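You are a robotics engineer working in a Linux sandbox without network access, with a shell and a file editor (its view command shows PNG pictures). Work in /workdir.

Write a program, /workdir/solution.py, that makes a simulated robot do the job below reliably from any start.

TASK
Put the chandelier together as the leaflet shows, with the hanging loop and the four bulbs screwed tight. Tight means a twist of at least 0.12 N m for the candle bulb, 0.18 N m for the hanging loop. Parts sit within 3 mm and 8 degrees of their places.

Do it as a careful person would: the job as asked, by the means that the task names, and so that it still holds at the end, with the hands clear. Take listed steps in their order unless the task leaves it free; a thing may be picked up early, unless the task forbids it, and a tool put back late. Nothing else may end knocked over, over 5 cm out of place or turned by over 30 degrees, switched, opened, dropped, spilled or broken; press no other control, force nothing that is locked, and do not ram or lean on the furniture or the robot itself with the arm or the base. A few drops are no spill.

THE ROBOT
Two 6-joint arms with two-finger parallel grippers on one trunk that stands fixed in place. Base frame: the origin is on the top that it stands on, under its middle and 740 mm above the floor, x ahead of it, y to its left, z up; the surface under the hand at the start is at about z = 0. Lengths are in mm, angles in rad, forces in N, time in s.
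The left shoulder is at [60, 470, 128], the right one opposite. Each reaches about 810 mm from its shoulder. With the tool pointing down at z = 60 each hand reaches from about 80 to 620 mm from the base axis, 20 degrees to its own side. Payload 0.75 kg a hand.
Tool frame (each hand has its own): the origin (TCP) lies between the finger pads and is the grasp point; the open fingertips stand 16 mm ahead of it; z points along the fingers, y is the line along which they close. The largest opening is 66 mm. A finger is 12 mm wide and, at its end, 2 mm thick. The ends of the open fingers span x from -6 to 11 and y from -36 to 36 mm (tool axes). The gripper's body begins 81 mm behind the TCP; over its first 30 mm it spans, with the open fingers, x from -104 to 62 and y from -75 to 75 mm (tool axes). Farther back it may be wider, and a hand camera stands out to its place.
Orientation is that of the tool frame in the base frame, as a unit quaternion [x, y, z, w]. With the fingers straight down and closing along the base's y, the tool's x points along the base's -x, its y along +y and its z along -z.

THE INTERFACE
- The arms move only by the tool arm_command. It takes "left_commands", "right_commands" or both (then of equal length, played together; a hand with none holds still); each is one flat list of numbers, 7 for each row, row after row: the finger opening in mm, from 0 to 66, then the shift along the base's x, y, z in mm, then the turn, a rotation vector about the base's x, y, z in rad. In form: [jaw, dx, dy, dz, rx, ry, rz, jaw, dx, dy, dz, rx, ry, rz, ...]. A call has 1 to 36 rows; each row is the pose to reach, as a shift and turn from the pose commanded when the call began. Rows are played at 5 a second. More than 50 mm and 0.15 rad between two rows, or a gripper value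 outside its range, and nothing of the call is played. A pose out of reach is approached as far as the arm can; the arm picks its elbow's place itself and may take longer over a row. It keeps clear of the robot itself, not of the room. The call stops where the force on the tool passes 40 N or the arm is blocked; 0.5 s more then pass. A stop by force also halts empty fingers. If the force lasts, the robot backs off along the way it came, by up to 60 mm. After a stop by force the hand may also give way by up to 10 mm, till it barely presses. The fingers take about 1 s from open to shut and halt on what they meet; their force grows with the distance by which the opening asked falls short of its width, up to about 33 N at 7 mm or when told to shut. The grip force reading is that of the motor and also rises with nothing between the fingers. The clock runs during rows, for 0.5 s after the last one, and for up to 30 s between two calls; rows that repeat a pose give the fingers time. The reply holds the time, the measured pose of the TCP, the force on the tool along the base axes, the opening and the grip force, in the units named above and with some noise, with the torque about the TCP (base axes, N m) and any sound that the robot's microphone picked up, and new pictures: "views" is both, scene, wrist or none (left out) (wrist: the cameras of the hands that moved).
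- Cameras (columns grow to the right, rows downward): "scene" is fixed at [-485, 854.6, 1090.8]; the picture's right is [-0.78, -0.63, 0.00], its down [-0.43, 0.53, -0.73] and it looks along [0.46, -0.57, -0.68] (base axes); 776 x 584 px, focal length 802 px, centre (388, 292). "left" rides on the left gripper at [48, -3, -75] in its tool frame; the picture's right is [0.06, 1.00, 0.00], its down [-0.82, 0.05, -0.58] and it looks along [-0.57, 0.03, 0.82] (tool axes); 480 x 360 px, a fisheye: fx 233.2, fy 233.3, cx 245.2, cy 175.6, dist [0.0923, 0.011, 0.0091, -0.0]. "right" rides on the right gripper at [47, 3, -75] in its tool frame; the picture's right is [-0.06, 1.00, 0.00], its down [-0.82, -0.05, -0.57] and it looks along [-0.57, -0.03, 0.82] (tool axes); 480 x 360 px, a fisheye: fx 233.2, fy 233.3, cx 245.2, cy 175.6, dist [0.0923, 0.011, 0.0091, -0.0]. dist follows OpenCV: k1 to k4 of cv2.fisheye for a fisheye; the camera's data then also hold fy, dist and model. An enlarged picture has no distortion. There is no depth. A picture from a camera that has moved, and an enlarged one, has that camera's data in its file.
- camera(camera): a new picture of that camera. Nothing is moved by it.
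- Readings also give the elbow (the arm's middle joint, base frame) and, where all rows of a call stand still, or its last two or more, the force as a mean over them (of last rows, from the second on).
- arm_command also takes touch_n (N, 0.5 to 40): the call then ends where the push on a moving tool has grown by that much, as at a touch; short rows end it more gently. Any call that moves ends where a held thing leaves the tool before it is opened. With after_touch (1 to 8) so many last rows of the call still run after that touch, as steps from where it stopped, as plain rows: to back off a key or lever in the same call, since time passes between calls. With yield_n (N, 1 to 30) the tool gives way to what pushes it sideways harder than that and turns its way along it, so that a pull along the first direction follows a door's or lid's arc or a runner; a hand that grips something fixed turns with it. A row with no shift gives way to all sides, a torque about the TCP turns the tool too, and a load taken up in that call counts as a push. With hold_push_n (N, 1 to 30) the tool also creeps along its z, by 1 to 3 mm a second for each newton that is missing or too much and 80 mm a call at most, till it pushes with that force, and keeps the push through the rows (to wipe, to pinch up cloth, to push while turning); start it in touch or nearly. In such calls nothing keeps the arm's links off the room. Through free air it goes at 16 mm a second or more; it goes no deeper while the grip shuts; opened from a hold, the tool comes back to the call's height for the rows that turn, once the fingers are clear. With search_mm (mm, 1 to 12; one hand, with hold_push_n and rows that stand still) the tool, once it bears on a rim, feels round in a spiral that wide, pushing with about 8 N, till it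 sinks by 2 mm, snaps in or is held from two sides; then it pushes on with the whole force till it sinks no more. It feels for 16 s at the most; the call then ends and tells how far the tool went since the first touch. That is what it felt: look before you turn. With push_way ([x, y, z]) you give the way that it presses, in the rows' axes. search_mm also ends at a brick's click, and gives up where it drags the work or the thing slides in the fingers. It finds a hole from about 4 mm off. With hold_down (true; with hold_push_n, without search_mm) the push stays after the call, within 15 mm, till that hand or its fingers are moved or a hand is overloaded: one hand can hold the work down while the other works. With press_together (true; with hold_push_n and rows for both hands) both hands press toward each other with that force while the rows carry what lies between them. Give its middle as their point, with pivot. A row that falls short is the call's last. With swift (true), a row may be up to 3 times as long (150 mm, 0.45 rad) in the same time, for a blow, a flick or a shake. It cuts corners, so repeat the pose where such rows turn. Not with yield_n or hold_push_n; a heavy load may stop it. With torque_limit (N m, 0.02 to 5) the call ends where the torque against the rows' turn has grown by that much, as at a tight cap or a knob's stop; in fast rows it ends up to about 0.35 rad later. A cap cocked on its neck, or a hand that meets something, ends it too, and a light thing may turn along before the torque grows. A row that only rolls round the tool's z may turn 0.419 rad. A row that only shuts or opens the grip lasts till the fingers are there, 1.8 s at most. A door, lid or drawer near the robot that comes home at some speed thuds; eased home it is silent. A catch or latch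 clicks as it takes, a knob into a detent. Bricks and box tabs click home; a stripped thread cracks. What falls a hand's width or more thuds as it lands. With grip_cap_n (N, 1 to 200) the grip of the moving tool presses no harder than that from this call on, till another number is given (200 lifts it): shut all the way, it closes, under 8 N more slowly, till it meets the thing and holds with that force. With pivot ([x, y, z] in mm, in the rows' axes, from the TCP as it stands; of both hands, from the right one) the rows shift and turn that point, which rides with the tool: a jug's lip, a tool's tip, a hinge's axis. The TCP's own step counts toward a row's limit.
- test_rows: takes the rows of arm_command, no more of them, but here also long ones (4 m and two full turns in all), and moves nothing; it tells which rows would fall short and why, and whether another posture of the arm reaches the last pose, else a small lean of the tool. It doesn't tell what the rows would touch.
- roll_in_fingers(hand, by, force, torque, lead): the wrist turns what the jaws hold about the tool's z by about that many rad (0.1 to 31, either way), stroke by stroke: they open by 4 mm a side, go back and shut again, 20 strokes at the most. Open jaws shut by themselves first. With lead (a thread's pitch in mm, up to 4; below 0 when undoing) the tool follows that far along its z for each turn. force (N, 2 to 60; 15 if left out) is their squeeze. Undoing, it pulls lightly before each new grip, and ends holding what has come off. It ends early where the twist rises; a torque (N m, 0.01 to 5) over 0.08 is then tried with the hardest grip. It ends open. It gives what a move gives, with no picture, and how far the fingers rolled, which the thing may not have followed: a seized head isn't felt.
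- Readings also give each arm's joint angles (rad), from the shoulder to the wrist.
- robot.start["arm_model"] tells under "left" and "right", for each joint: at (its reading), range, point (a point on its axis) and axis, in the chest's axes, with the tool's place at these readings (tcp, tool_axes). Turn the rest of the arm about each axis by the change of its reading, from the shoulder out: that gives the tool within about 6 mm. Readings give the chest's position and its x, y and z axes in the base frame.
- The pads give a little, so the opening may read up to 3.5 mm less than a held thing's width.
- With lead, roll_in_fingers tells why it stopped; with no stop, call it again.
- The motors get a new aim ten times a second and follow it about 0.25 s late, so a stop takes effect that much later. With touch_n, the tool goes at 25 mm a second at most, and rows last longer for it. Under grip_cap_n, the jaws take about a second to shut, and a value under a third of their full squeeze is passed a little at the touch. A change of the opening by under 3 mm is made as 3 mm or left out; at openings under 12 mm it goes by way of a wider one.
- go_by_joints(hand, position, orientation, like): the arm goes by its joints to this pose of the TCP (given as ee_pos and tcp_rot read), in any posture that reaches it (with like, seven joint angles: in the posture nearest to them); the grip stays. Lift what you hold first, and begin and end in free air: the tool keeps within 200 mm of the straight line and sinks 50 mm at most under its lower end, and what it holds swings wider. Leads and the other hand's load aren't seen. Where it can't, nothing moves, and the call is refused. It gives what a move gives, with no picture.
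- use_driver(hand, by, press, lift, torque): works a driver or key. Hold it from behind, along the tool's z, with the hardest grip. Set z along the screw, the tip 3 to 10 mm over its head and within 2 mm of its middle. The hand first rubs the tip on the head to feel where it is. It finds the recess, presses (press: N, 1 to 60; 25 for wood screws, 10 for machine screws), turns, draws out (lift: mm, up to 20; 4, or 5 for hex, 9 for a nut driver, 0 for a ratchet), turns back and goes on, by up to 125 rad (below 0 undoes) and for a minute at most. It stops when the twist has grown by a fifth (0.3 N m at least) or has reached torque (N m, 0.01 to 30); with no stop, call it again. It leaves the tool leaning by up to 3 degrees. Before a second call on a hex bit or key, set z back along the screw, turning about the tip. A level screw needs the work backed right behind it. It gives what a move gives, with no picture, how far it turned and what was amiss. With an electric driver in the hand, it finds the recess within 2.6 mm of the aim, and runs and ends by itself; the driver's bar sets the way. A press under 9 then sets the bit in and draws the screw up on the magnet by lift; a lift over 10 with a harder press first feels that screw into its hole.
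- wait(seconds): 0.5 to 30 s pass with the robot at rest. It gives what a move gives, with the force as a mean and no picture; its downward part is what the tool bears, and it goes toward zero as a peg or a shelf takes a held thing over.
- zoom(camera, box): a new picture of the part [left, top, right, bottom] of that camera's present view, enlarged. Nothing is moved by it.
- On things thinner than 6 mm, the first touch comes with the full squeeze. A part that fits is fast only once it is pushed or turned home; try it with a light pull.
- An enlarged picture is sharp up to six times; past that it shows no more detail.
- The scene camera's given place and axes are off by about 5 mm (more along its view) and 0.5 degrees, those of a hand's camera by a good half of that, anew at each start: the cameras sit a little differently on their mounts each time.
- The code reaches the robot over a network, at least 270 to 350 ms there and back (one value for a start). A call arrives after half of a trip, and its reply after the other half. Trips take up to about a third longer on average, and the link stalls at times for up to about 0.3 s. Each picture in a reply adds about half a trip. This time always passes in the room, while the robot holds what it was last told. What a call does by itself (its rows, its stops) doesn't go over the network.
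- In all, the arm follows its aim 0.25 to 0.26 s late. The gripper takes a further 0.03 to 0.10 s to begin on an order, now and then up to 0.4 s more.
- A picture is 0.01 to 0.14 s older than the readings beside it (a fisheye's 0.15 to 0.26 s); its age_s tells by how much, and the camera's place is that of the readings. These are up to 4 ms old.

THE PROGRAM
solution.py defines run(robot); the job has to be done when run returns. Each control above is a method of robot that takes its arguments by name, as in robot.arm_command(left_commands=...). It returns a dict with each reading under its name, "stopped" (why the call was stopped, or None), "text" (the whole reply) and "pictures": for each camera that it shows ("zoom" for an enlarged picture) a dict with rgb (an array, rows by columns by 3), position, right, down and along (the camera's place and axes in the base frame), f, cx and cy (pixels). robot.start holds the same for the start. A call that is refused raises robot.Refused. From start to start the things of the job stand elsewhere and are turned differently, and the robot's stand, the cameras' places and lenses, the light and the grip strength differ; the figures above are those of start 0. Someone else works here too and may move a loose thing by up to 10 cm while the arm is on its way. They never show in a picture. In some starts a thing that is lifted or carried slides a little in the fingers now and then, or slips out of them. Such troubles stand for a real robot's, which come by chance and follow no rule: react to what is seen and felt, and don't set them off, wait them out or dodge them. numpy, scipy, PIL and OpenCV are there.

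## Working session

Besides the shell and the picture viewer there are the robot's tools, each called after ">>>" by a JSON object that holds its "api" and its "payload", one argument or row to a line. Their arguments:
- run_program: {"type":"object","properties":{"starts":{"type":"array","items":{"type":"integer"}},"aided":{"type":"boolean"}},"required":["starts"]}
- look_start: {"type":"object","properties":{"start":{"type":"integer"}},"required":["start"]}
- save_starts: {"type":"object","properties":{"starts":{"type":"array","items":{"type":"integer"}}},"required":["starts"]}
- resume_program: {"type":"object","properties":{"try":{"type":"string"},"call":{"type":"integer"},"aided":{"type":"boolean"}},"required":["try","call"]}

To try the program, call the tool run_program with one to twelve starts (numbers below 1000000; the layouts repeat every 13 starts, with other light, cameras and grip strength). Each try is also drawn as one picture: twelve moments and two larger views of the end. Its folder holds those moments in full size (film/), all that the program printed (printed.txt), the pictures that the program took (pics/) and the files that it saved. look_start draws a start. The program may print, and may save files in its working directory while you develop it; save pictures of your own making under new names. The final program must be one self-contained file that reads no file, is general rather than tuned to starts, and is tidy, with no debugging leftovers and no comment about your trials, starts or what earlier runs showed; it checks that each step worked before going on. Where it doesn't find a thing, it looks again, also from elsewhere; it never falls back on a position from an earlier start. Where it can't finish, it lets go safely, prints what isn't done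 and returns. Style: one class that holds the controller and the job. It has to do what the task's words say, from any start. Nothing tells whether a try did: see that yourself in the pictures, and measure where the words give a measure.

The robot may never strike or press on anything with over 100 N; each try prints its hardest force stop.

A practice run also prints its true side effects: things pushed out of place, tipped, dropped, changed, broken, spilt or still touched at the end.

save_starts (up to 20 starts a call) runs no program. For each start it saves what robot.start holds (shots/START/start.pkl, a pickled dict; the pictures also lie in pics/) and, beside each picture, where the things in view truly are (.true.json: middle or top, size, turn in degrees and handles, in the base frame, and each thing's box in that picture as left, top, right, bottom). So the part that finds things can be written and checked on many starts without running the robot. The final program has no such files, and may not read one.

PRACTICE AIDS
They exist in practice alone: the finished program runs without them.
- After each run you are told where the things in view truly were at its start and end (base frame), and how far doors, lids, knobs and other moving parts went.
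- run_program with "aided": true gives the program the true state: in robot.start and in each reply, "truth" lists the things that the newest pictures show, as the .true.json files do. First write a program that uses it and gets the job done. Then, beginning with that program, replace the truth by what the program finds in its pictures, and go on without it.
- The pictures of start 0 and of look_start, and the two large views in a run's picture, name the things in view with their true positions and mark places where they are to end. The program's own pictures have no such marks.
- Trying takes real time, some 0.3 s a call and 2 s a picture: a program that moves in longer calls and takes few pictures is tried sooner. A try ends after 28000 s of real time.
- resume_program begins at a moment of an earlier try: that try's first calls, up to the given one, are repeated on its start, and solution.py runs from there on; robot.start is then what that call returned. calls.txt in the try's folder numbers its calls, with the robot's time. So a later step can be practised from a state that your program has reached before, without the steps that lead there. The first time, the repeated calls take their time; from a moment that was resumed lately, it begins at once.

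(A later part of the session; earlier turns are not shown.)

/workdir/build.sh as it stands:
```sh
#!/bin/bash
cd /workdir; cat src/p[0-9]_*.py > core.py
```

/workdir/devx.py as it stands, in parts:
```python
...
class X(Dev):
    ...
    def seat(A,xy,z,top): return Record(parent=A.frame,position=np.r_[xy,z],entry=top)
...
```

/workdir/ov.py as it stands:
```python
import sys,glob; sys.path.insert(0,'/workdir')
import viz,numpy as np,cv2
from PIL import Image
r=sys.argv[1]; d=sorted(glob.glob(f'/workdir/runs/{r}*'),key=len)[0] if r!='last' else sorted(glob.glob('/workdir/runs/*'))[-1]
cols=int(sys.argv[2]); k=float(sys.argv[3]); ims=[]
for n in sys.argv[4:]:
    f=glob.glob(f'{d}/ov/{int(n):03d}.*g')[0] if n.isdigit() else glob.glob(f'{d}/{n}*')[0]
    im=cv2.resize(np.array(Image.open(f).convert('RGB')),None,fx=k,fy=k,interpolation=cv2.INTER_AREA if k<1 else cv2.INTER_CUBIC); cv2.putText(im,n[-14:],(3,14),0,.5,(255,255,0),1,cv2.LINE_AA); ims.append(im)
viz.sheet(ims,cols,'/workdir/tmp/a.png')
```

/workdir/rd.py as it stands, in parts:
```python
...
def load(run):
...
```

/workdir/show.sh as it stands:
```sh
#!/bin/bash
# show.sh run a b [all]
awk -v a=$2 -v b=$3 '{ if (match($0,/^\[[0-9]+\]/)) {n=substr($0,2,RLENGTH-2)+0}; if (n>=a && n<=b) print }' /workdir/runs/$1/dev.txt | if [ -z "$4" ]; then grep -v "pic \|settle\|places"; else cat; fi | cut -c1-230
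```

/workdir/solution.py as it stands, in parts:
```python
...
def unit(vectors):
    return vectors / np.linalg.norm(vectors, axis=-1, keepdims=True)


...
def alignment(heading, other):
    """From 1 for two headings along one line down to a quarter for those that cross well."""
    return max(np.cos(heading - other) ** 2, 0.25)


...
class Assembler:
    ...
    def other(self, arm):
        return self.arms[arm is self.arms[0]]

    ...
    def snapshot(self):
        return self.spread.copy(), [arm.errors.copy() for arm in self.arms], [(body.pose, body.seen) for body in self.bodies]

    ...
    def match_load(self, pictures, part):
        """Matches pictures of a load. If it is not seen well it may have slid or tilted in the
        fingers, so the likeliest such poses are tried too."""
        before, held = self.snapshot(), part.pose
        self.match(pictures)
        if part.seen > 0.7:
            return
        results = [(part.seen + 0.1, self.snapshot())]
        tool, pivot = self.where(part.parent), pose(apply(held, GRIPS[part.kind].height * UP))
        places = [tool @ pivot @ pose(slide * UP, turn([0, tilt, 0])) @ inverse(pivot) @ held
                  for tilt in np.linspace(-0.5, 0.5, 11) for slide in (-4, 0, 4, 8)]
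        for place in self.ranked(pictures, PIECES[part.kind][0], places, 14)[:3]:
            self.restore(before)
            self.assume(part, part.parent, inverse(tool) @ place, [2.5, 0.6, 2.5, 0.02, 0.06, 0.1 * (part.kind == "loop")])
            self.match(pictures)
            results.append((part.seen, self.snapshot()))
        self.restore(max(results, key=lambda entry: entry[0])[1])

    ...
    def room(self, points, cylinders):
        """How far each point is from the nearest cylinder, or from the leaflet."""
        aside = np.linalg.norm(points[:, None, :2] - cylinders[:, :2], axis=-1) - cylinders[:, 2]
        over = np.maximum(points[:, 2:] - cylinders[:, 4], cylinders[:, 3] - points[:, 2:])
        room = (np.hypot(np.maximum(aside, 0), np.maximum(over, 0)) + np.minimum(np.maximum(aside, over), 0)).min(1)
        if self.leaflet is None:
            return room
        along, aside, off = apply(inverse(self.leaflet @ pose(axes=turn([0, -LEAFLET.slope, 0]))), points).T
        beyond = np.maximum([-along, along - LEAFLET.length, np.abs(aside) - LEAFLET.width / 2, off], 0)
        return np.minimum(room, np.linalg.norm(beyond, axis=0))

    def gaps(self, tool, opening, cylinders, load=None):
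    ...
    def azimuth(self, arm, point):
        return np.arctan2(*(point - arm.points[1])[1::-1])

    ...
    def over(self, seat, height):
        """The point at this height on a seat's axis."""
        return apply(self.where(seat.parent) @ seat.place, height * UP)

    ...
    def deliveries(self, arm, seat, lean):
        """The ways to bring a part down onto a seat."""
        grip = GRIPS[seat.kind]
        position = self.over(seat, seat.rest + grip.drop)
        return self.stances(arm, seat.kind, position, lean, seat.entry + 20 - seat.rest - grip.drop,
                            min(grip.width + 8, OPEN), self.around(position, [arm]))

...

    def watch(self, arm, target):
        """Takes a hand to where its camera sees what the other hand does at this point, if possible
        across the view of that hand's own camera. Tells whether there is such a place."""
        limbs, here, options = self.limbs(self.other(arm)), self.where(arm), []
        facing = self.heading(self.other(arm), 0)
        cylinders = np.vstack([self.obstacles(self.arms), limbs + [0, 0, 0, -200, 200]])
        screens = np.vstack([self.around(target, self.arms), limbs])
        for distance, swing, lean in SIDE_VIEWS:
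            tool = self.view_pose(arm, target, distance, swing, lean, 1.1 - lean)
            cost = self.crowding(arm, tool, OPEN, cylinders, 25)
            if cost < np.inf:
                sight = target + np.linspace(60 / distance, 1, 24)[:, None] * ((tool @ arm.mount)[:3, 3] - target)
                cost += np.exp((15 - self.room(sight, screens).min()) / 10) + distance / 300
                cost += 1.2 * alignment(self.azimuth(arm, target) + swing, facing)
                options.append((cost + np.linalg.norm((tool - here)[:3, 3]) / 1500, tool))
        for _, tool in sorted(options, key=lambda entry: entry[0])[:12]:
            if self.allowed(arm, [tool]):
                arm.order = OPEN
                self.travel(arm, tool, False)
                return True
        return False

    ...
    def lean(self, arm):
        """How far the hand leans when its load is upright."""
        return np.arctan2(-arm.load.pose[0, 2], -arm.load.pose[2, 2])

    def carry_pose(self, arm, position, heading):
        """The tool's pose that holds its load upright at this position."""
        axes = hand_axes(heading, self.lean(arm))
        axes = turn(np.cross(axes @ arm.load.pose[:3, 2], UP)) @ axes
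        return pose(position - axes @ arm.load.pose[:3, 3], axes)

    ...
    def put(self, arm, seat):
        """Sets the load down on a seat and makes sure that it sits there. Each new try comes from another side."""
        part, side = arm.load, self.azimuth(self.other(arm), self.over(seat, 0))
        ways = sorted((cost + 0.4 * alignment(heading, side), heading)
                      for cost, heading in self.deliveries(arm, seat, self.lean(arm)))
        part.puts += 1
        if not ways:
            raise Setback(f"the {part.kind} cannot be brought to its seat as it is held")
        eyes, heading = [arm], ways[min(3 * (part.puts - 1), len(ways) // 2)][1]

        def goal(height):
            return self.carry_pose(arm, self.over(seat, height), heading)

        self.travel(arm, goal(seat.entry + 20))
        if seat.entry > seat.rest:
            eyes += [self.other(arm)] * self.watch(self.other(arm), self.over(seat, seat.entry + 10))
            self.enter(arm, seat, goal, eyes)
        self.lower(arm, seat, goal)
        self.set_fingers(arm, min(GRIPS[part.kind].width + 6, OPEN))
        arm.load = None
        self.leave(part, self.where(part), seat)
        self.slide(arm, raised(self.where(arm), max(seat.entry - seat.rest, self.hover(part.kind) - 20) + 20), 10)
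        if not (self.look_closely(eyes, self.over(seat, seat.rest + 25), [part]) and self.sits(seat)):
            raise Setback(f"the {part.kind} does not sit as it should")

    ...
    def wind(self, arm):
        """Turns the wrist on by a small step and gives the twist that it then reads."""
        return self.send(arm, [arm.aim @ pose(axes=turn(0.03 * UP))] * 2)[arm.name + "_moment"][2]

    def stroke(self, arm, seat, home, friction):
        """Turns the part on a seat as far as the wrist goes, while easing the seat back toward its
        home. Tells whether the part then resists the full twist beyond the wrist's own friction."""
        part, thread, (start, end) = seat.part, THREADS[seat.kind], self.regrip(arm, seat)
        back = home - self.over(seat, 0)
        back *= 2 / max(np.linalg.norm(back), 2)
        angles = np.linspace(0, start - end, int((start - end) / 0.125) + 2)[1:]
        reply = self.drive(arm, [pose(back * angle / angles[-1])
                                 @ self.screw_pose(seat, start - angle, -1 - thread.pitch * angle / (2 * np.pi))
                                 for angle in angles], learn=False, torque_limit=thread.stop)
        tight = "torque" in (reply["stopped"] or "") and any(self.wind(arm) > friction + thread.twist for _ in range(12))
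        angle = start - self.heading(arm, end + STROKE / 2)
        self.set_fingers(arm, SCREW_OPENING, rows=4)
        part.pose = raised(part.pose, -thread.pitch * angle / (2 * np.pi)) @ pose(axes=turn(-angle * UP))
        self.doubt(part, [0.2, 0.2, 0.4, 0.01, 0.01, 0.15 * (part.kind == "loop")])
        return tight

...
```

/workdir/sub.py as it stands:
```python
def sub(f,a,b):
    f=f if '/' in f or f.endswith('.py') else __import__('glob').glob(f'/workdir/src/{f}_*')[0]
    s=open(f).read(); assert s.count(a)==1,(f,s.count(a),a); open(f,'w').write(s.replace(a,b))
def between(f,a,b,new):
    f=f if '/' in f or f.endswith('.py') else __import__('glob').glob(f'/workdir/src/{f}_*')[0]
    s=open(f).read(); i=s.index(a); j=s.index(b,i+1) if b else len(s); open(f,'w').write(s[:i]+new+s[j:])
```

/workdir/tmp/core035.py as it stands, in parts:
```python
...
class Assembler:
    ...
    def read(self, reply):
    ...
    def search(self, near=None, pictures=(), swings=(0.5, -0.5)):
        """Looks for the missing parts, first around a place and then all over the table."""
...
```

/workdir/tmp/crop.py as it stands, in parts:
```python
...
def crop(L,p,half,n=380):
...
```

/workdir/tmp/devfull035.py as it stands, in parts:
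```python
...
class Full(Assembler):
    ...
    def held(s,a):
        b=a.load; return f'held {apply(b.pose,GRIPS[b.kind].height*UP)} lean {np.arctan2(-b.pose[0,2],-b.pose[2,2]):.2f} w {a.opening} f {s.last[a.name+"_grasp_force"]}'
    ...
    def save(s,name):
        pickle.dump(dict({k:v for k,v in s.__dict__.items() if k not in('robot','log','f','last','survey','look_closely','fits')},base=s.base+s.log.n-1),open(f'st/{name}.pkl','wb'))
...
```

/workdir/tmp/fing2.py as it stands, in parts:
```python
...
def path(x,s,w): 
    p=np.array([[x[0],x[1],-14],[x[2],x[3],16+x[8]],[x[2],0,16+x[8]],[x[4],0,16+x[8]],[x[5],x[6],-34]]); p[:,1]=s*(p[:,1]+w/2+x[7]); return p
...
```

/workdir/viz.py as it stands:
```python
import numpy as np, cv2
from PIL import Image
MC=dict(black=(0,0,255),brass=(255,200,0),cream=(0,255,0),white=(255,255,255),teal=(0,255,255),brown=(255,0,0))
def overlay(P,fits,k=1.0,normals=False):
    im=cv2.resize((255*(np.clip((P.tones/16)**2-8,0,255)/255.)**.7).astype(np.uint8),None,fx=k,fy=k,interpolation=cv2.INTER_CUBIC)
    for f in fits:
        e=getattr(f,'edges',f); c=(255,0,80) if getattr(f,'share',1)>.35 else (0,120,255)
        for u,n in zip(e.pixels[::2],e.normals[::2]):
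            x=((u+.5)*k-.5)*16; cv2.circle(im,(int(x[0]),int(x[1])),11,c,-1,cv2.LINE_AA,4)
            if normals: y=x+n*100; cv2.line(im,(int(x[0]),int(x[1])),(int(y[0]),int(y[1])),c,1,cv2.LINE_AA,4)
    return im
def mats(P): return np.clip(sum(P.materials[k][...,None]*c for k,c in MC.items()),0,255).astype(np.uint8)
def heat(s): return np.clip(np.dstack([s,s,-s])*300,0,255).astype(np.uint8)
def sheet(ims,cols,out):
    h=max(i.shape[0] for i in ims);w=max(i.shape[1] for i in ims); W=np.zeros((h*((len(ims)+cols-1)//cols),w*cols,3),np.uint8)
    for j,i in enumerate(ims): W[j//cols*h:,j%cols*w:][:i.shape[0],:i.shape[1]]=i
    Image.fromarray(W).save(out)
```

```bash
cd /workdir && ./show.sh 035_start143 674 691 all; ./show.sh 035_start143 745 770 all | grep -v "INSPECTED\|places"; echo; ./show.sh 035_start144 676 725 all | grep -v "INSPECTED\|places"
```

```text
[675]     pic 205 r frame:0.46 bulb:0.85 bulb:0.59 bulb:0.84 bulb:0.55 vase:0.56 dish:0.60 dish:0.62 dish:0.79 dish:0.57 loop:0.48 bead:0.66 collar:0.33 sleeve:0.78 sleeve:0.70 sleeve:0.66 sleeve:0.73
[676]     pic 206 r frame:0.38 bulb:0.73 bulb:0.65 bulb:0.92 bulb:0.63 vase:0.77 dish:0.71 dish:0.52 dish:0.82 dish:0.49 loop:0.83 bead:0.82 collar:0.43 collar:0.48 sleeve:0.81 sleeve:0.53 sleeve:0.69 sleeve:0.68
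[676]    look True bulb at [   7.2 -304.3    6.6] tilt [-0.2  0.1]  frame [178.   32.2] -1.8 F [2.6, -0.5, 0.4]
[677]    settle 2 n 1 err [-0.6  0.8  0.5] 0.004
[679]    settle 1.5 n 1 err [-1.5  0.   0.2] 0.002
[680]     pic 207 r frame:0.62 bulb:0.45 bulb:0.28 bulb:0.87 bulb:0.36 dish:0.75 dish:0.86 dish:0.60 loop:0.50 bead:0.81 sleeve:0.13 sleeve:0.80 sleeve:0.40
[680]    look True bulb at [   7.1 -304.3    6.7] tilt [-0.2  0.1]  frame [177.9  32.2] -1.8 F [-0.3, -0.6, -1.9]
[681]    settle 0.8 n 1 err [0.1 0.4 1.4] 0.009
[683]  picked held [1.3 0.  5.1] lean 0.60 w 33.0 f 22.2
[683]   park left
[688]   watch True left [-151.3  165.3  114.5]
[690]     pic 208 r frame:0.59 bulb:0.08 dish:0.55 collar:0.63 sleeve:0.98
[690]     pic 209 l frame:0.80 bulb:0.03 dish:0.65 dish:0.68 collar:0.71 collar:0.67 sleeve:0.90 sleeve:1.00
[690]     load seen 0.07 searched
[690]    look False bulb at [ -3.1   4.3 140.8] tilt [-2.1 -6.4] held [5.4 2.  3.2] lean 0.50 w 33.0 f 22.6 frame [178.5  31.4] -1.9 F [0.6, 2.2, 0.6]
[690] SETBACK in complete : the bulb or its seat is not where it was expected
[690]  recover
[748]   watch True left [-150.4  166.1  113.5]
[750]     pic 230 r frame:0.54 bulb:0.34 dish:0.59 collar:0.53 sleeve:0.98
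[750]     pic 231 l frame:0.78 bulb:0.11 dish:0.66 dish:0.72 collar:0.69 collar:0.71 sleeve:0.90 sleeve:1.00
[750]     load seen 0.29 searched
[750]    look False bulb at [ -2.9  -0.7 144.1] tilt [ 0.6 -1. ] held [ 1.2 -0.5  1.8] lean 0.61 w 32.8 f 22.0 frame [178.1  31.5] -1.9 F [-0.3, -2.8, -0.4]
[750] SETBACK in complete : the bulb or its seat is not where it was expected
[750]  recover
[752]  inspect
[752]   park right
[755]     pic 232 l frame:0.73 bulb:0.92 bulb:0.82 bulb:0.70 vase:0.80 dish:0.64 dish:0.78 dish:0.50 dish:0.76 loop:0.89 bead:0.74 collar:0.62 collar:0.62 collar:0.65 collar:0.69 sleeve:0.90 sleeve:0.76 sleeve:0.90 sleeve:0.94
[757]     pic 233 l frame:0.66 bulb:0.87 bulb:0.80 vase:0.73 dish:0.40 dish:0.60 dish:0.74 dish:0.78 loop:0.74 bead:0.96 collar:0.66 collar:0.74 collar:0.73 collar:0.47 sleeve:0.95 sleeve:0.59 sleeve:0.64 sleeve:0.96
[759]     pic 234 l frame:0.69 bulb:1.00 bulb:0.72 bulb:0.55 vase:0.78 dish:0.48 dish:0.66 dish:0.32 dish:0.57 loop:0.84 bead:0.92 collar:0.65 collar:0.55 collar:0.42 collar:0.70 sleeve:0.86 sleeve:0.98 sleeve:0.95 sleeve:0.99
[759] STEP 15 bulb t 1857.0 cpu 151
[759]   park left
[763]   watch True left [-204.7   95.2  112. ]
[765]     pic 235 r frame:0.52 bulb:0.59 dish:0.85 collar:0.76 sleeve:0.89
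[765]     pic 236 l frame:0.74 bulb:0.04 dish:0.76 collar:0.68 sleeve:0.70
[765]     load seen 0.49 searched
[765]    look True bulb at [ -0.8   0.2 131.4] tilt [-0.4 -0.1] held [ 0.9 -0.3  2.1] lean 0.61 w 32.8 f 21.6 frame [178.5  31.7] -2.1 F [0.6, 0.0, -0.5]
[770]    settle 1.0 n 5 err [-0.2 -0.3  1.3] 0.008

[676]     pic 209 r frame:0.42 bulb:0.77 bulb:0.70 bulb:0.63 bulb:1.00 vase:0.93 dish:0.58 dish:0.71 dish:0.74 dish:0.65 loop:1.00 bead:0.88 collar:0.50 collar:0.63 collar:0.52 sleeve:0.76 sleeve:0.89 sleeve:0.86 sleeve:0.61
[676]    look True bulb at [ -10.8 -307.8    6.5] tilt [-0.1  0.1]  frame [181.3  28.3] 0.8 F [1.3, 0.1, 0.1]
[677]    settle 2 n 1 err [ 1.1 -0.4 -0.4] 0.009
[679]    settle 1.5 n 1 err [-0.9  0.3  0.4] 0.004
[680]     pic 210 r frame:0.61 bulb:0.47 bulb:0.47 bulb:0.38 bulb:0.88 dish:0.75 dish:0.82 dish:0.79 loop:0.50 bead:0.94 collar:0.30 sleeve:0.38 sleeve:0.47
[680]    look True bulb at [ -10.7 -307.6    6.5] tilt [-0.1  0.1]  frame [181.3  28.3] 0.8 F [-0.5, -0.7, -1.7]
[681]    settle 0.8 n 1 err [0.3 0.6 0.9] 0.007
[683]  picked held [1.4 0.  4.7] lean 0.60 w 33.2 f 20.9
[683]   park left
[688]   watch True left [-148.6  166.1  115.6]
[690]     pic 211 r frame:0.65 bulb:0.28 dish:0.81 collar:0.64 sleeve:0.96
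[690]     pic 212 l frame:0.75 bulb:0.09 dish:0.80 dish:0.65 collar:0.82 collar:0.68 sleeve:0.87 sleeve:0.92
[690]     load seen 0.24 searched
[690]    look False bulb at [ -4.1   0.4 139.7] tilt [-0.1 -1.5] held [2.6 0.1 2.6] lean 0.59 w 33.2 f 21.0 frame [181.2  28.3] 0.7 F [-1.5, -3.7, -1.9]
[690] SETBACK in complete : the bulb or its seat is not where it was expected
[690]  recover
[692]  inspect
[692]   park right
[695]     pic 213 l frame:0.76 bulb:0.89 bulb:0.67 bulb:0.77 vase:0.82 dish:0.81 dish:0.50 dish:0.63 dish:0.77 loop:0.79 bead:0.78 collar:0.61 collar:0.64 collar:0.72 collar:0.74 sleeve:0.89 sleeve:0.95 sleeve:0.87 sleeve:0.93
[697]     pic 214 l frame:0.70 bulb:0.87 vase:0.76 dish:0.53 dish:0.76 dish:0.44 dish:0.80 loop:0.83 bead:0.93 collar:0.63 collar:0.80 collar:0.71 collar:0.68 sleeve:0.96 sleeve:0.99 sleeve:0.54 sleeve:0.75
[699]     pic 215 l frame:0.66 bulb:1.00 bulb:0.60 bulb:0.65 vase:0.80 dish:0.63 dish:0.30 dish:0.54 dish:0.66 loop:0.68 bead:0.94 collar:0.73 collar:0.67 collar:0.64 collar:0.48 sleeve:0.90 sleeve:0.97 sleeve:0.99 sleeve:0.98
[699] STEP 15 bulb t 1683.6 cpu 132
[699]   park left
[703]   watch True left [-112.1  193.4  115.6]
[705]     pic 216 r frame:0.59 bulb:0.16 dish:0.79 collar:0.74 sleeve:0.95
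[705]     pic 217 l frame:0.71 bulb:0.12 bulb:1.00 vase:0.10 dish:0.81 dish:0.73 collar:0.81 collar:0.72 sleeve:0.85 sleeve:0.92
[705]     load seen 0.18 searched
[705]    look False bulb at [ -3.9   0.1 131.6] tilt [2.5 3.6] held [-0.   0.   3.8] lean 0.66 w 32.9 f 21.1 frame [181.3  27.8] 0.9 F [-1.1, -1.8, -2.1]
[705] SETBACK in complete : the bulb or its seat is not where it was expected
[705]  recover
[707]  inspect
[707]   park right
[710]     pic 218 l frame:0.79 bulb:0.89 bulb:0.66 bulb:0.75 vase:0.83 dish:0.85 dish:0.47 dish:0.63 dish:0.77 loop:0.80 bead:0.78 collar:0.61 collar:0.64 collar:0.74 collar:0.76 sleeve:0.90 sleeve:0.99 sleeve:0.93 sleeve:0.91
[712]     pic 219 l frame:0.69 bulb:0.77 bulb:0.87 vase:0.80 dish:0.54 dish:0.75 dish:0.45 dish:0.78 loop:0.84 bead:0.98 collar:0.61 collar:0.81 collar:0.71 collar:0.70 sleeve:0.98 sleeve:0.99 sleeve:0.50 sleeve:0.74
[714]     pic 220 l frame:0.66 bulb:1.00 bulb:0.59 bulb:0.65 vase:0.75 dish:0.65 dish:0.31 dish:0.56 dish:0.68 loop:0.71 bead:1.00 collar:0.72 collar:0.69 collar:0.67 collar:0.56 sleeve:0.87 sleeve:0.98 sleeve:0.99 sleeve:0.98
[714] STEP 15 bulb t 1735.6 cpu 137
[714]   park left
[718]   watch True left [-203.9   95.7  113.8]
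[720]     pic 221 r frame:0.61 bulb:0.63 dish:0.90 collar:0.43 sleeve:0.99
[720]     pic 222 l frame:0.78 bulb:0.12 dish:0.78 collar:0.80 sleeve:0.72
[720]     load seen 0.50 searched
[720]    look True bulb at [ -1.6   0.  133.5] tilt [ 0.1 -0.2] held [ 0.6 -0.2  3.8] lean 0.65 w 32.9 f 21.1 frame [181.3  27.7] 0.8 F [-1.7, -2.8, -1.3]
[721]    settle 1.0 n 1 err [-0.6  0.2  1. ] 0.004
[723]     pic 223 r frame:0.69 bulb:0.63 dish:0.89 collar:0.74 sleeve:0.95
[723]     pic 224 l frame:0.77 bulb:0.10 dish:0.78 collar:0.74 sleeve:0.78
[723]     load seen 0.50 searched
[723]    look True bulb at [ -1.2  -0.4 120.3] tilt [ 0.1 -0. ] held [ 0.7 -0.1  3.8] lean 0.65 w 32.9 f 21.3 frame [181.3  27.7] 0.8 F [-0.7, -3.6, -0.9]
[724]    settle 0.6 n 1 err [ 0.1 -0.6  0.6] 0.006
```

```bash
cd /workdir && python3 ov.py 035_start143 4 0.8 208 209 230 231 235 236 && cp tmp/a.png tmp/b.png && python3 ov.py 035_start144 4 0.8 211 212 221 222 && python3 - <<'E'
from PIL import Image
a=Image.open('/workdir/tmp/b.png');b=Image.open('/workdir/tmp/a.png')
c=Image.new('RGB',(max(a.width,b.width),a.height+b.height));c.paste(a,(0,0));c.paste(b,(0,a.height));c.save('/workdir/tmp/a.png')
E
```

```text
(no output)
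```

View /workdir/tmp/a.png

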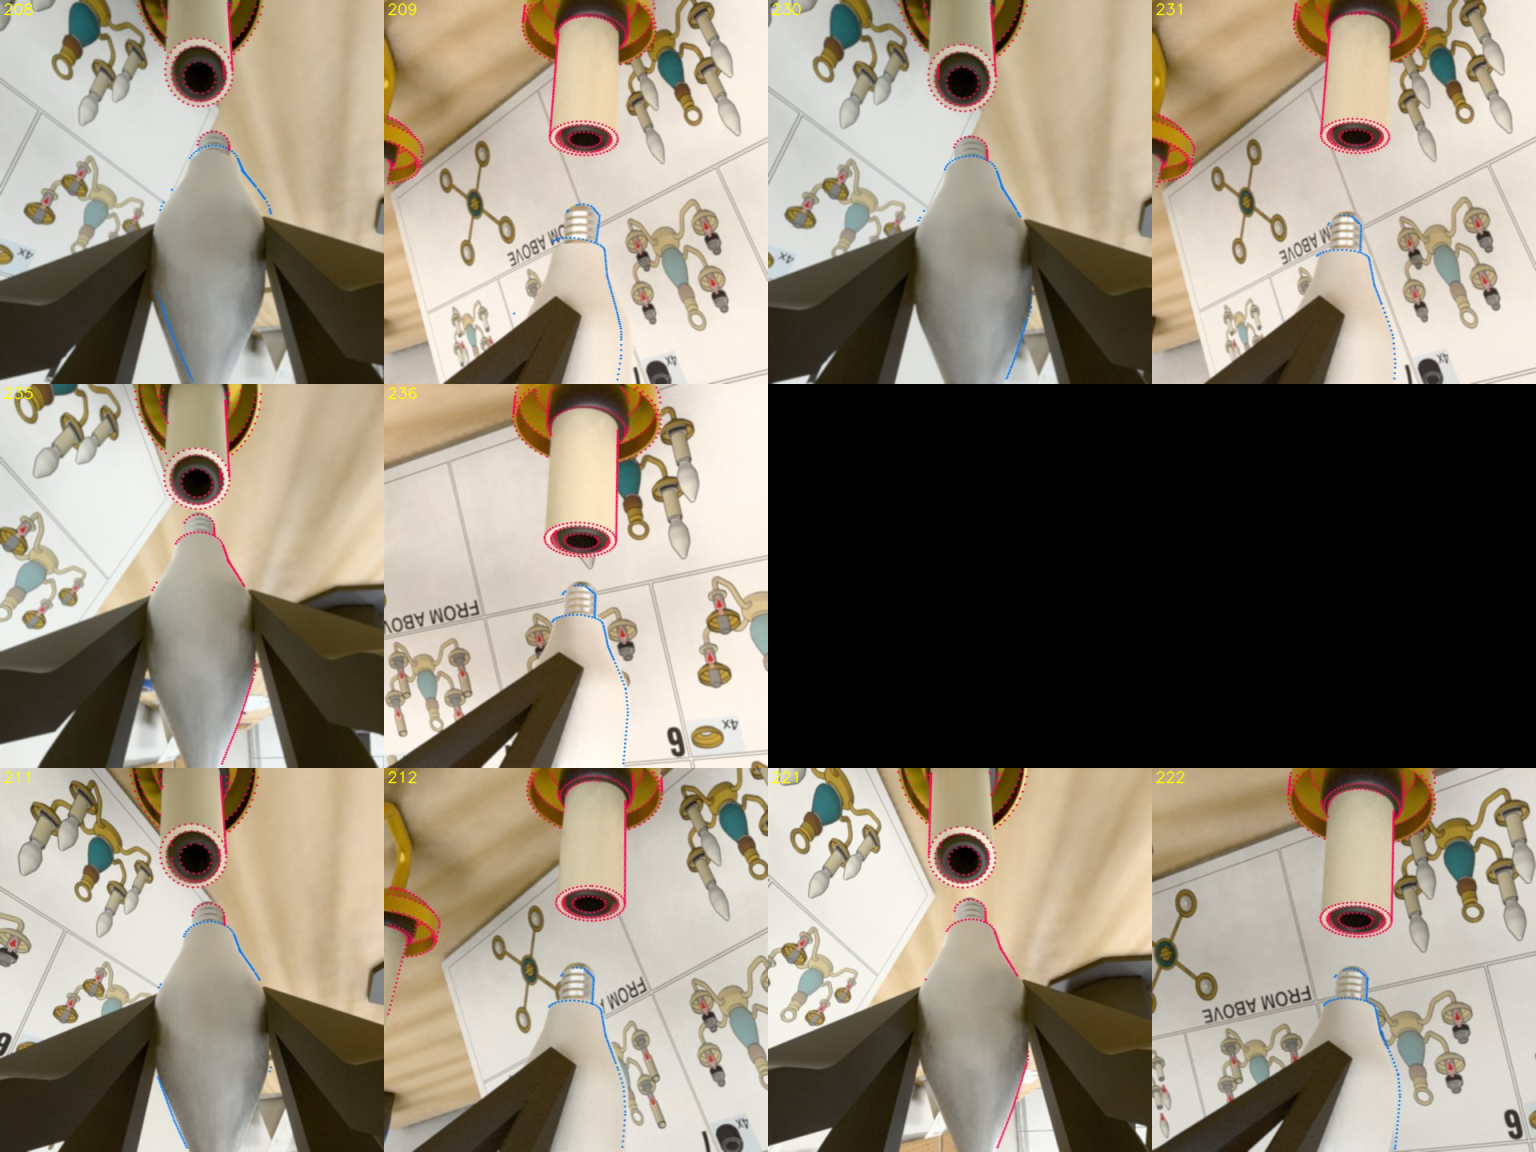

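```bash
cd /workdir && for d in runs/035_start*; do python3 - $d <<'E'
import re,sys
T=open(sys.argv[1]+'/dev.txt').read()
s=re.split(r'\n(?=\[\d+\]  SCREW)',T)[1]; s=re.split(r'\n\[\d+\] (?:STEP|SETBACK| inspect)',s)[0]
out=''
for l in s.split('\n'):
    if 'wind' in l: out+=l.split()[-1]+' '
    if 'STOPPED' in l: out+='| row '+re.search(r'row (\d+)',l).group(1)+': '
f=re.search(r'picked held.* f (\S+)',T.split('STEP 2 loop')[1]).group(1)
print(sys.argv[1][-3:],f,out)
E
done; ./show.sh 035_start150 258 271; ./show.sh 035_start151 100 112; ./show.sh 035_start147 370 402 | grep -v INSP
```

```text
142 32.3 0.1 0.08 0.07 0.11 | row 27: 0.36 0.52 
143 25.1 0.11 0.12 0.12 0.08 | row 26: 0.42 0.46 
144 20.5 0.14 0.12 0.11 0.1 | row 17: 0.13 0.44 0.45 0.44 0.38 0.39 0.33 0.32 0.31 0.33 0.28 0.26 | row 3: 0.38 0.42 0.4 0.3 0.31 0.33 0.29 0.27 0.27 0.24 0.22 0.26 | row 8: 0.4 0.44 0.46 
145 26.9 0.11 0.09 0.12 0.12 | row 3: 0.4 0.44 0.42 0.39 0.37 0.42 0.34 0.12 0.27 0.19 0.28 0.29 | row 3: 0.42 0.46 
146 31.3 0.12 0.11 0.12 0.09 | row 27: 0.34 0.48 
147 33.3 0.1 0.09 0.04 0.06 | row 18: 0.33 0.37 0.43 
148 25.7 0.09 0.1 0.11 0.09 | row 23: 0.35 0.48 
150 27.0 0.07 0.07 0.08 0.07 | row 24: 0.37 0.54 
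151 33.0 0.05 0.06 0.1 0.08 | row 21: 0.3 0.43 
152 33.0 0.08 0.12 0.08 0.07 | row 19: 0.38 0.48 
153 32.6 0.07 0.09 0.06 0.1 | row 3: 0.3 0.49 
[261]     load seen 0.77 
[261]    look True dish at [ -0.5  -3.8 118.9] tilt [-0.1  0.7] held [3.4 0.  9. ] lean -0.01 w 56.9 f 19.3 frame [186.8  27.9] 0.7 F [-0.1, 0.5, -1.5]
[267]     load seen 0.89 searched
[267]    look True dish at [ -0.3  -0.1 107.2] tilt [ 19.3 -13.4] held [3.6 0.  8.2] lean -0.42 w 56.7 f 19.2 frame [185.6  27.3] 1.6 F [-1.2, -1.2, 1.1]
[270]     load seen 0.83 
[270]    look True dish at [  0.7  -4.9 127.1] tilt [ 19.  -13.1] held [ 3.7 -0.   8.1] lean -0.41 w 56.7 f 19.0 frame [185.4  27.5] 1.5 F [-1.4, -2.5, -1.0]
[270] SETBACK in complete : the dish has turned in the fingers
[270]  recover
[271]  inspect
[271]   park left
[100]    look True loop at [ -65.5 -174.    -0.1] tilt [-0.   0.1]  frame [188.6  31.5] 0.7 F [-0.5, 1.2, 0.2]
[104]    look True loop at [ -65.5 -173.8   -0.1] tilt [-0.   0.1]  frame [188.6  31.5] 0.7 F [0.0, 0.4, -0.7]
[106]  picked held [-0.4  0.  10.3] lean 0.15 w 25.5 f 33.0
[109]   watch True left [-137.1  171.6  112.6]
[111]     load seen 0.74 searched
[111]    look True loop at [  6.2   3.8 171.7] tilt [-14.9 -15. ] held [-1.5 -0.2 11.5] lean -0.22 w 25.2 f 33.2 frame [188.9  31.3] 0.7 F [0.4, -0.2, -1.7]
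[111] SETBACK in complete : the loop has turned in the fingers
[111]  recover
[112]  inspect
[112]   park right
[373]    look True collar at [ 22.4 338.1  -0.4] tilt [-0.1  0.1]  frame [187.5  31.2] -2.8 F [0.6, -0.4, -0.4]
[375]  picked held [ 2.7  0.  10.1] lean 0.00 w 31.5 f 22.8
[376]   STOPPED stopped in row 12 (left hand): the held thing left the tool; the commanded pose is now the measured one
[376]   SOUND heard: thud
[376] SETBACK in complete : the collar has slipped out of the fingers
[376]  recover
[379]  inspect
[379]   park right
[386]   park left
[393]  search ['collar']
[399]  searched, missing []
[399] STEP 7 collar t 1028.8 cpu 77
[400]  pick collar left [324. 440.] lean 0.0 hd 0 cost 0.25
```

```bash
cd /workdir && cat > tmp/ed6.py <<'E'
import sys; sys.path.insert(0,'/workdir')
from sub import *
sub('p6','''        if self.leaflet is None:
            return room
        along,''','''        return np.minimum(room, self.off_leaflet(points))

    def off_leaflet(self, points):
        """How far each point is from the leaflet."""
        if self.leaflet is None:
            return np.full(len(points), np.inf)
        along,''')
sub('p6','''        return np.minimum(room, np.linalg.norm(beyond, axis=0))
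''','''        return np.linalg.norm(beyond, axis=0)
''')
sub('p8','''    def watch(self, arm, target):''','''    def glare(self, kind, eye, target):
        """The cost of a view in which a white bulb would be lost against the white leaflet."""
        backdrop = target + np.arange(20, 400, 10)[:, None] * unit(target - eye)
        return 2 * np.exp(-self.off_leaflet(backdrop).min() / 25) * (kind == "bulb")

    def watch(self, arm, target):''')
sub('p8','''                cost += 1.2 * alignment(self.azimuth(arm, target) + swing, facing)
''','''                cost += 1.2 * alignment(self.azimuth(arm, target) + swing, facing) + self.glare(kind, sight[-1], target)
''')
sub('p8','''        facing = self.heading(self.other(arm), 0)
''','''        kind, facing = self.other(arm).load.kind, self.heading(self.other(arm), 0)
''')
between('p8','''        part, side = arm.load, self.azimuth(self.other(arm), self.over(seat, 0))''','''        part.puts += 1''','''        part, top, ways = arm.load, self.over(seat, seat.entry + 10), []
        for cost, heading in self.deliveries(arm, seat, self.lean(arm)):
            eye = (self.carry_pose(arm, top, heading) @ arm.mount)[:3, 3]
            cost += 0.4 * alignment(heading, self.azimuth(self.other(arm), top)) + self.glare(part.kind, eye, top) / 2
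            ways.append((cost, heading))
''')
sub('p8','''ways[min(3 * (part.puts - 1), len(ways) // 2)][1]''','''sorted(ways)[min(3 * (part.puts - 1), len(ways) // 2)][1]''')
sub('p8','''self.watch(self.other(arm), self.over(seat, seat.entry + 10))''','''self.watch(self.other(arm), top)''')
sub('p5','''results = [(part.seen + 0.1, self.snapshot())]''','''results = [(max(part.seen + 0.1, 0.35), self.snapshot())]''')
sub('p8','''    def stroke(self, arm, seat, home, friction):''','''    def tighten(self, arm, twist, friction):
        """Winds on till the part has borne this twist beyond the wrist's own friction, or three times
        most of it while the fingers or the frame gave way. Tells whether it has."""
        borne = []
        while len(borne) < 9:
            borne.append(self.wind(arm) - friction)
            if borne[-1] > twist or sum(value > 0.75 * twist for value in borne) == 3:
                return True
        return False

    def stroke(self, arm, seat, home, friction):''')
sub('p8','''home. Tells whether the part then resists the full twist beyond the wrist's own friction."""''','''home. Tells whether the part is then tight."""''')
sub('p8','''and any(self.wind(arm) > friction + thread.twist for _ in range(12))''','''and self.tighten(arm, thread.twist, friction)''')
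E
python3 tmp/ed6.py && ./build.sh && python3 -c "import core" && cat runs/031_start112/solution.py; cat tmp/exp_loop.py | head -5; ls runs/031_start112
```

```text
import sys; sys.path.insert(0,'/workdir')
from devfull import *
class Drop(Full):
    at=None
    def rows(s,arm,aims):
        r=super().rows(arm,aims)
        if s.at is not None and arm.load is not None and len(aims)>8:
            v=np.reshape(r[arm.name+'_commands'],(-1,7)); k=int(s.at*len(v)); v[k:,0]=min(GRIPS[arm.load.kind].width+10,66); s.at=None; arm.order=v[-1,0]
            s.p('  DROP at',(arm.aim[:3,3]+v[min(k+1,len(v)-1),1:4]))
            return {arm.name+'_commands':v.ravel().tolist()}
        return r
    def assemble(s):
        s.survey(); rng=np.random.default_rng(int(s.robot.start['left_ee_pos'][0]*10))
        for k in rng.permutation([0,1,2,4,8,12,13,17]):
            seat=s.seats[k]
            try:
                plan=s.plan(s.loose(seat.kind),seat)
                if plan is None: continue
                s.pick(plan); arm,part=plan.arm,plan.part
                ways=s.deliveries(arm,seat,plan.lean)
                if s.other(arm).order>0: s.park(s.other(arm))
                s.at=rng.uniform(0.05,0.7); s.travel(arm,s.carry_pose(arm,s.over(seat,seat.entry+20),ways[0][1]))
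                part.pose=part.parent=arm.load=None; s.set_fingers(arm,66)
            except Setback as e:
                s.at=None; s.recover()
                for a in s.arms:
                    if a.load is not None: s.set_fingers(a,66); a.load.pose=a.load.parent=None; a.load=None
        for a in s.arms: s.park(a,200)
        s.save('dropped'); s.p('SCAN')
        for a in s.arms:
            s.scan(a); s.scan(a,0.5); s.park(a,200)
def run(robot): go(Drop(robot))
import sys; sys.path.insert(0,'/workdir')
from devx import *
def run(robot):
    A=X(robot); L,R=A.arms; A.setup(); A.verbose=False
    for k,z in(('vase',42),('bead',110)): A.move(A.get(k),A.seat((0,0),z,ROD_TOP))
calls.txt
crc.json
dev.txt
film
film.png
log.pkl
ov
pics
printed.txt
solution.py
st
```

```bash
cd /workdir && for s in 112 113 114 115 116 117 118; do ls runs/031_start$s/film | tail -2 | tr '\n' ' '; done; echo; python3 - <<'E'
from PIL import Image
import glob
ims=[]
for s in range(112,120):
    f=f'/workdir/runs/031_start{s}/film.png'
    try: im=Image.open(f)
    except: continue
    ims.append(im.crop((54,600,586,1000)))
W=Image.new('RGB',(532*3,400*3))
for i,im in enumerate(ims): W.paste(im,(532*(i%3),400*(i//3)))
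W.save('/workdir/tmp/a.png')
E
```

```text
10_449s.png 11_528s.png 10_452s.png 11_558s.png 10_447s.png 11_535s.png 10_446s.png 11_534s.png 10_445s.png 11_547s.png 10_435s.png 11_537s.png 10_439s.png 11_545s.png 
```

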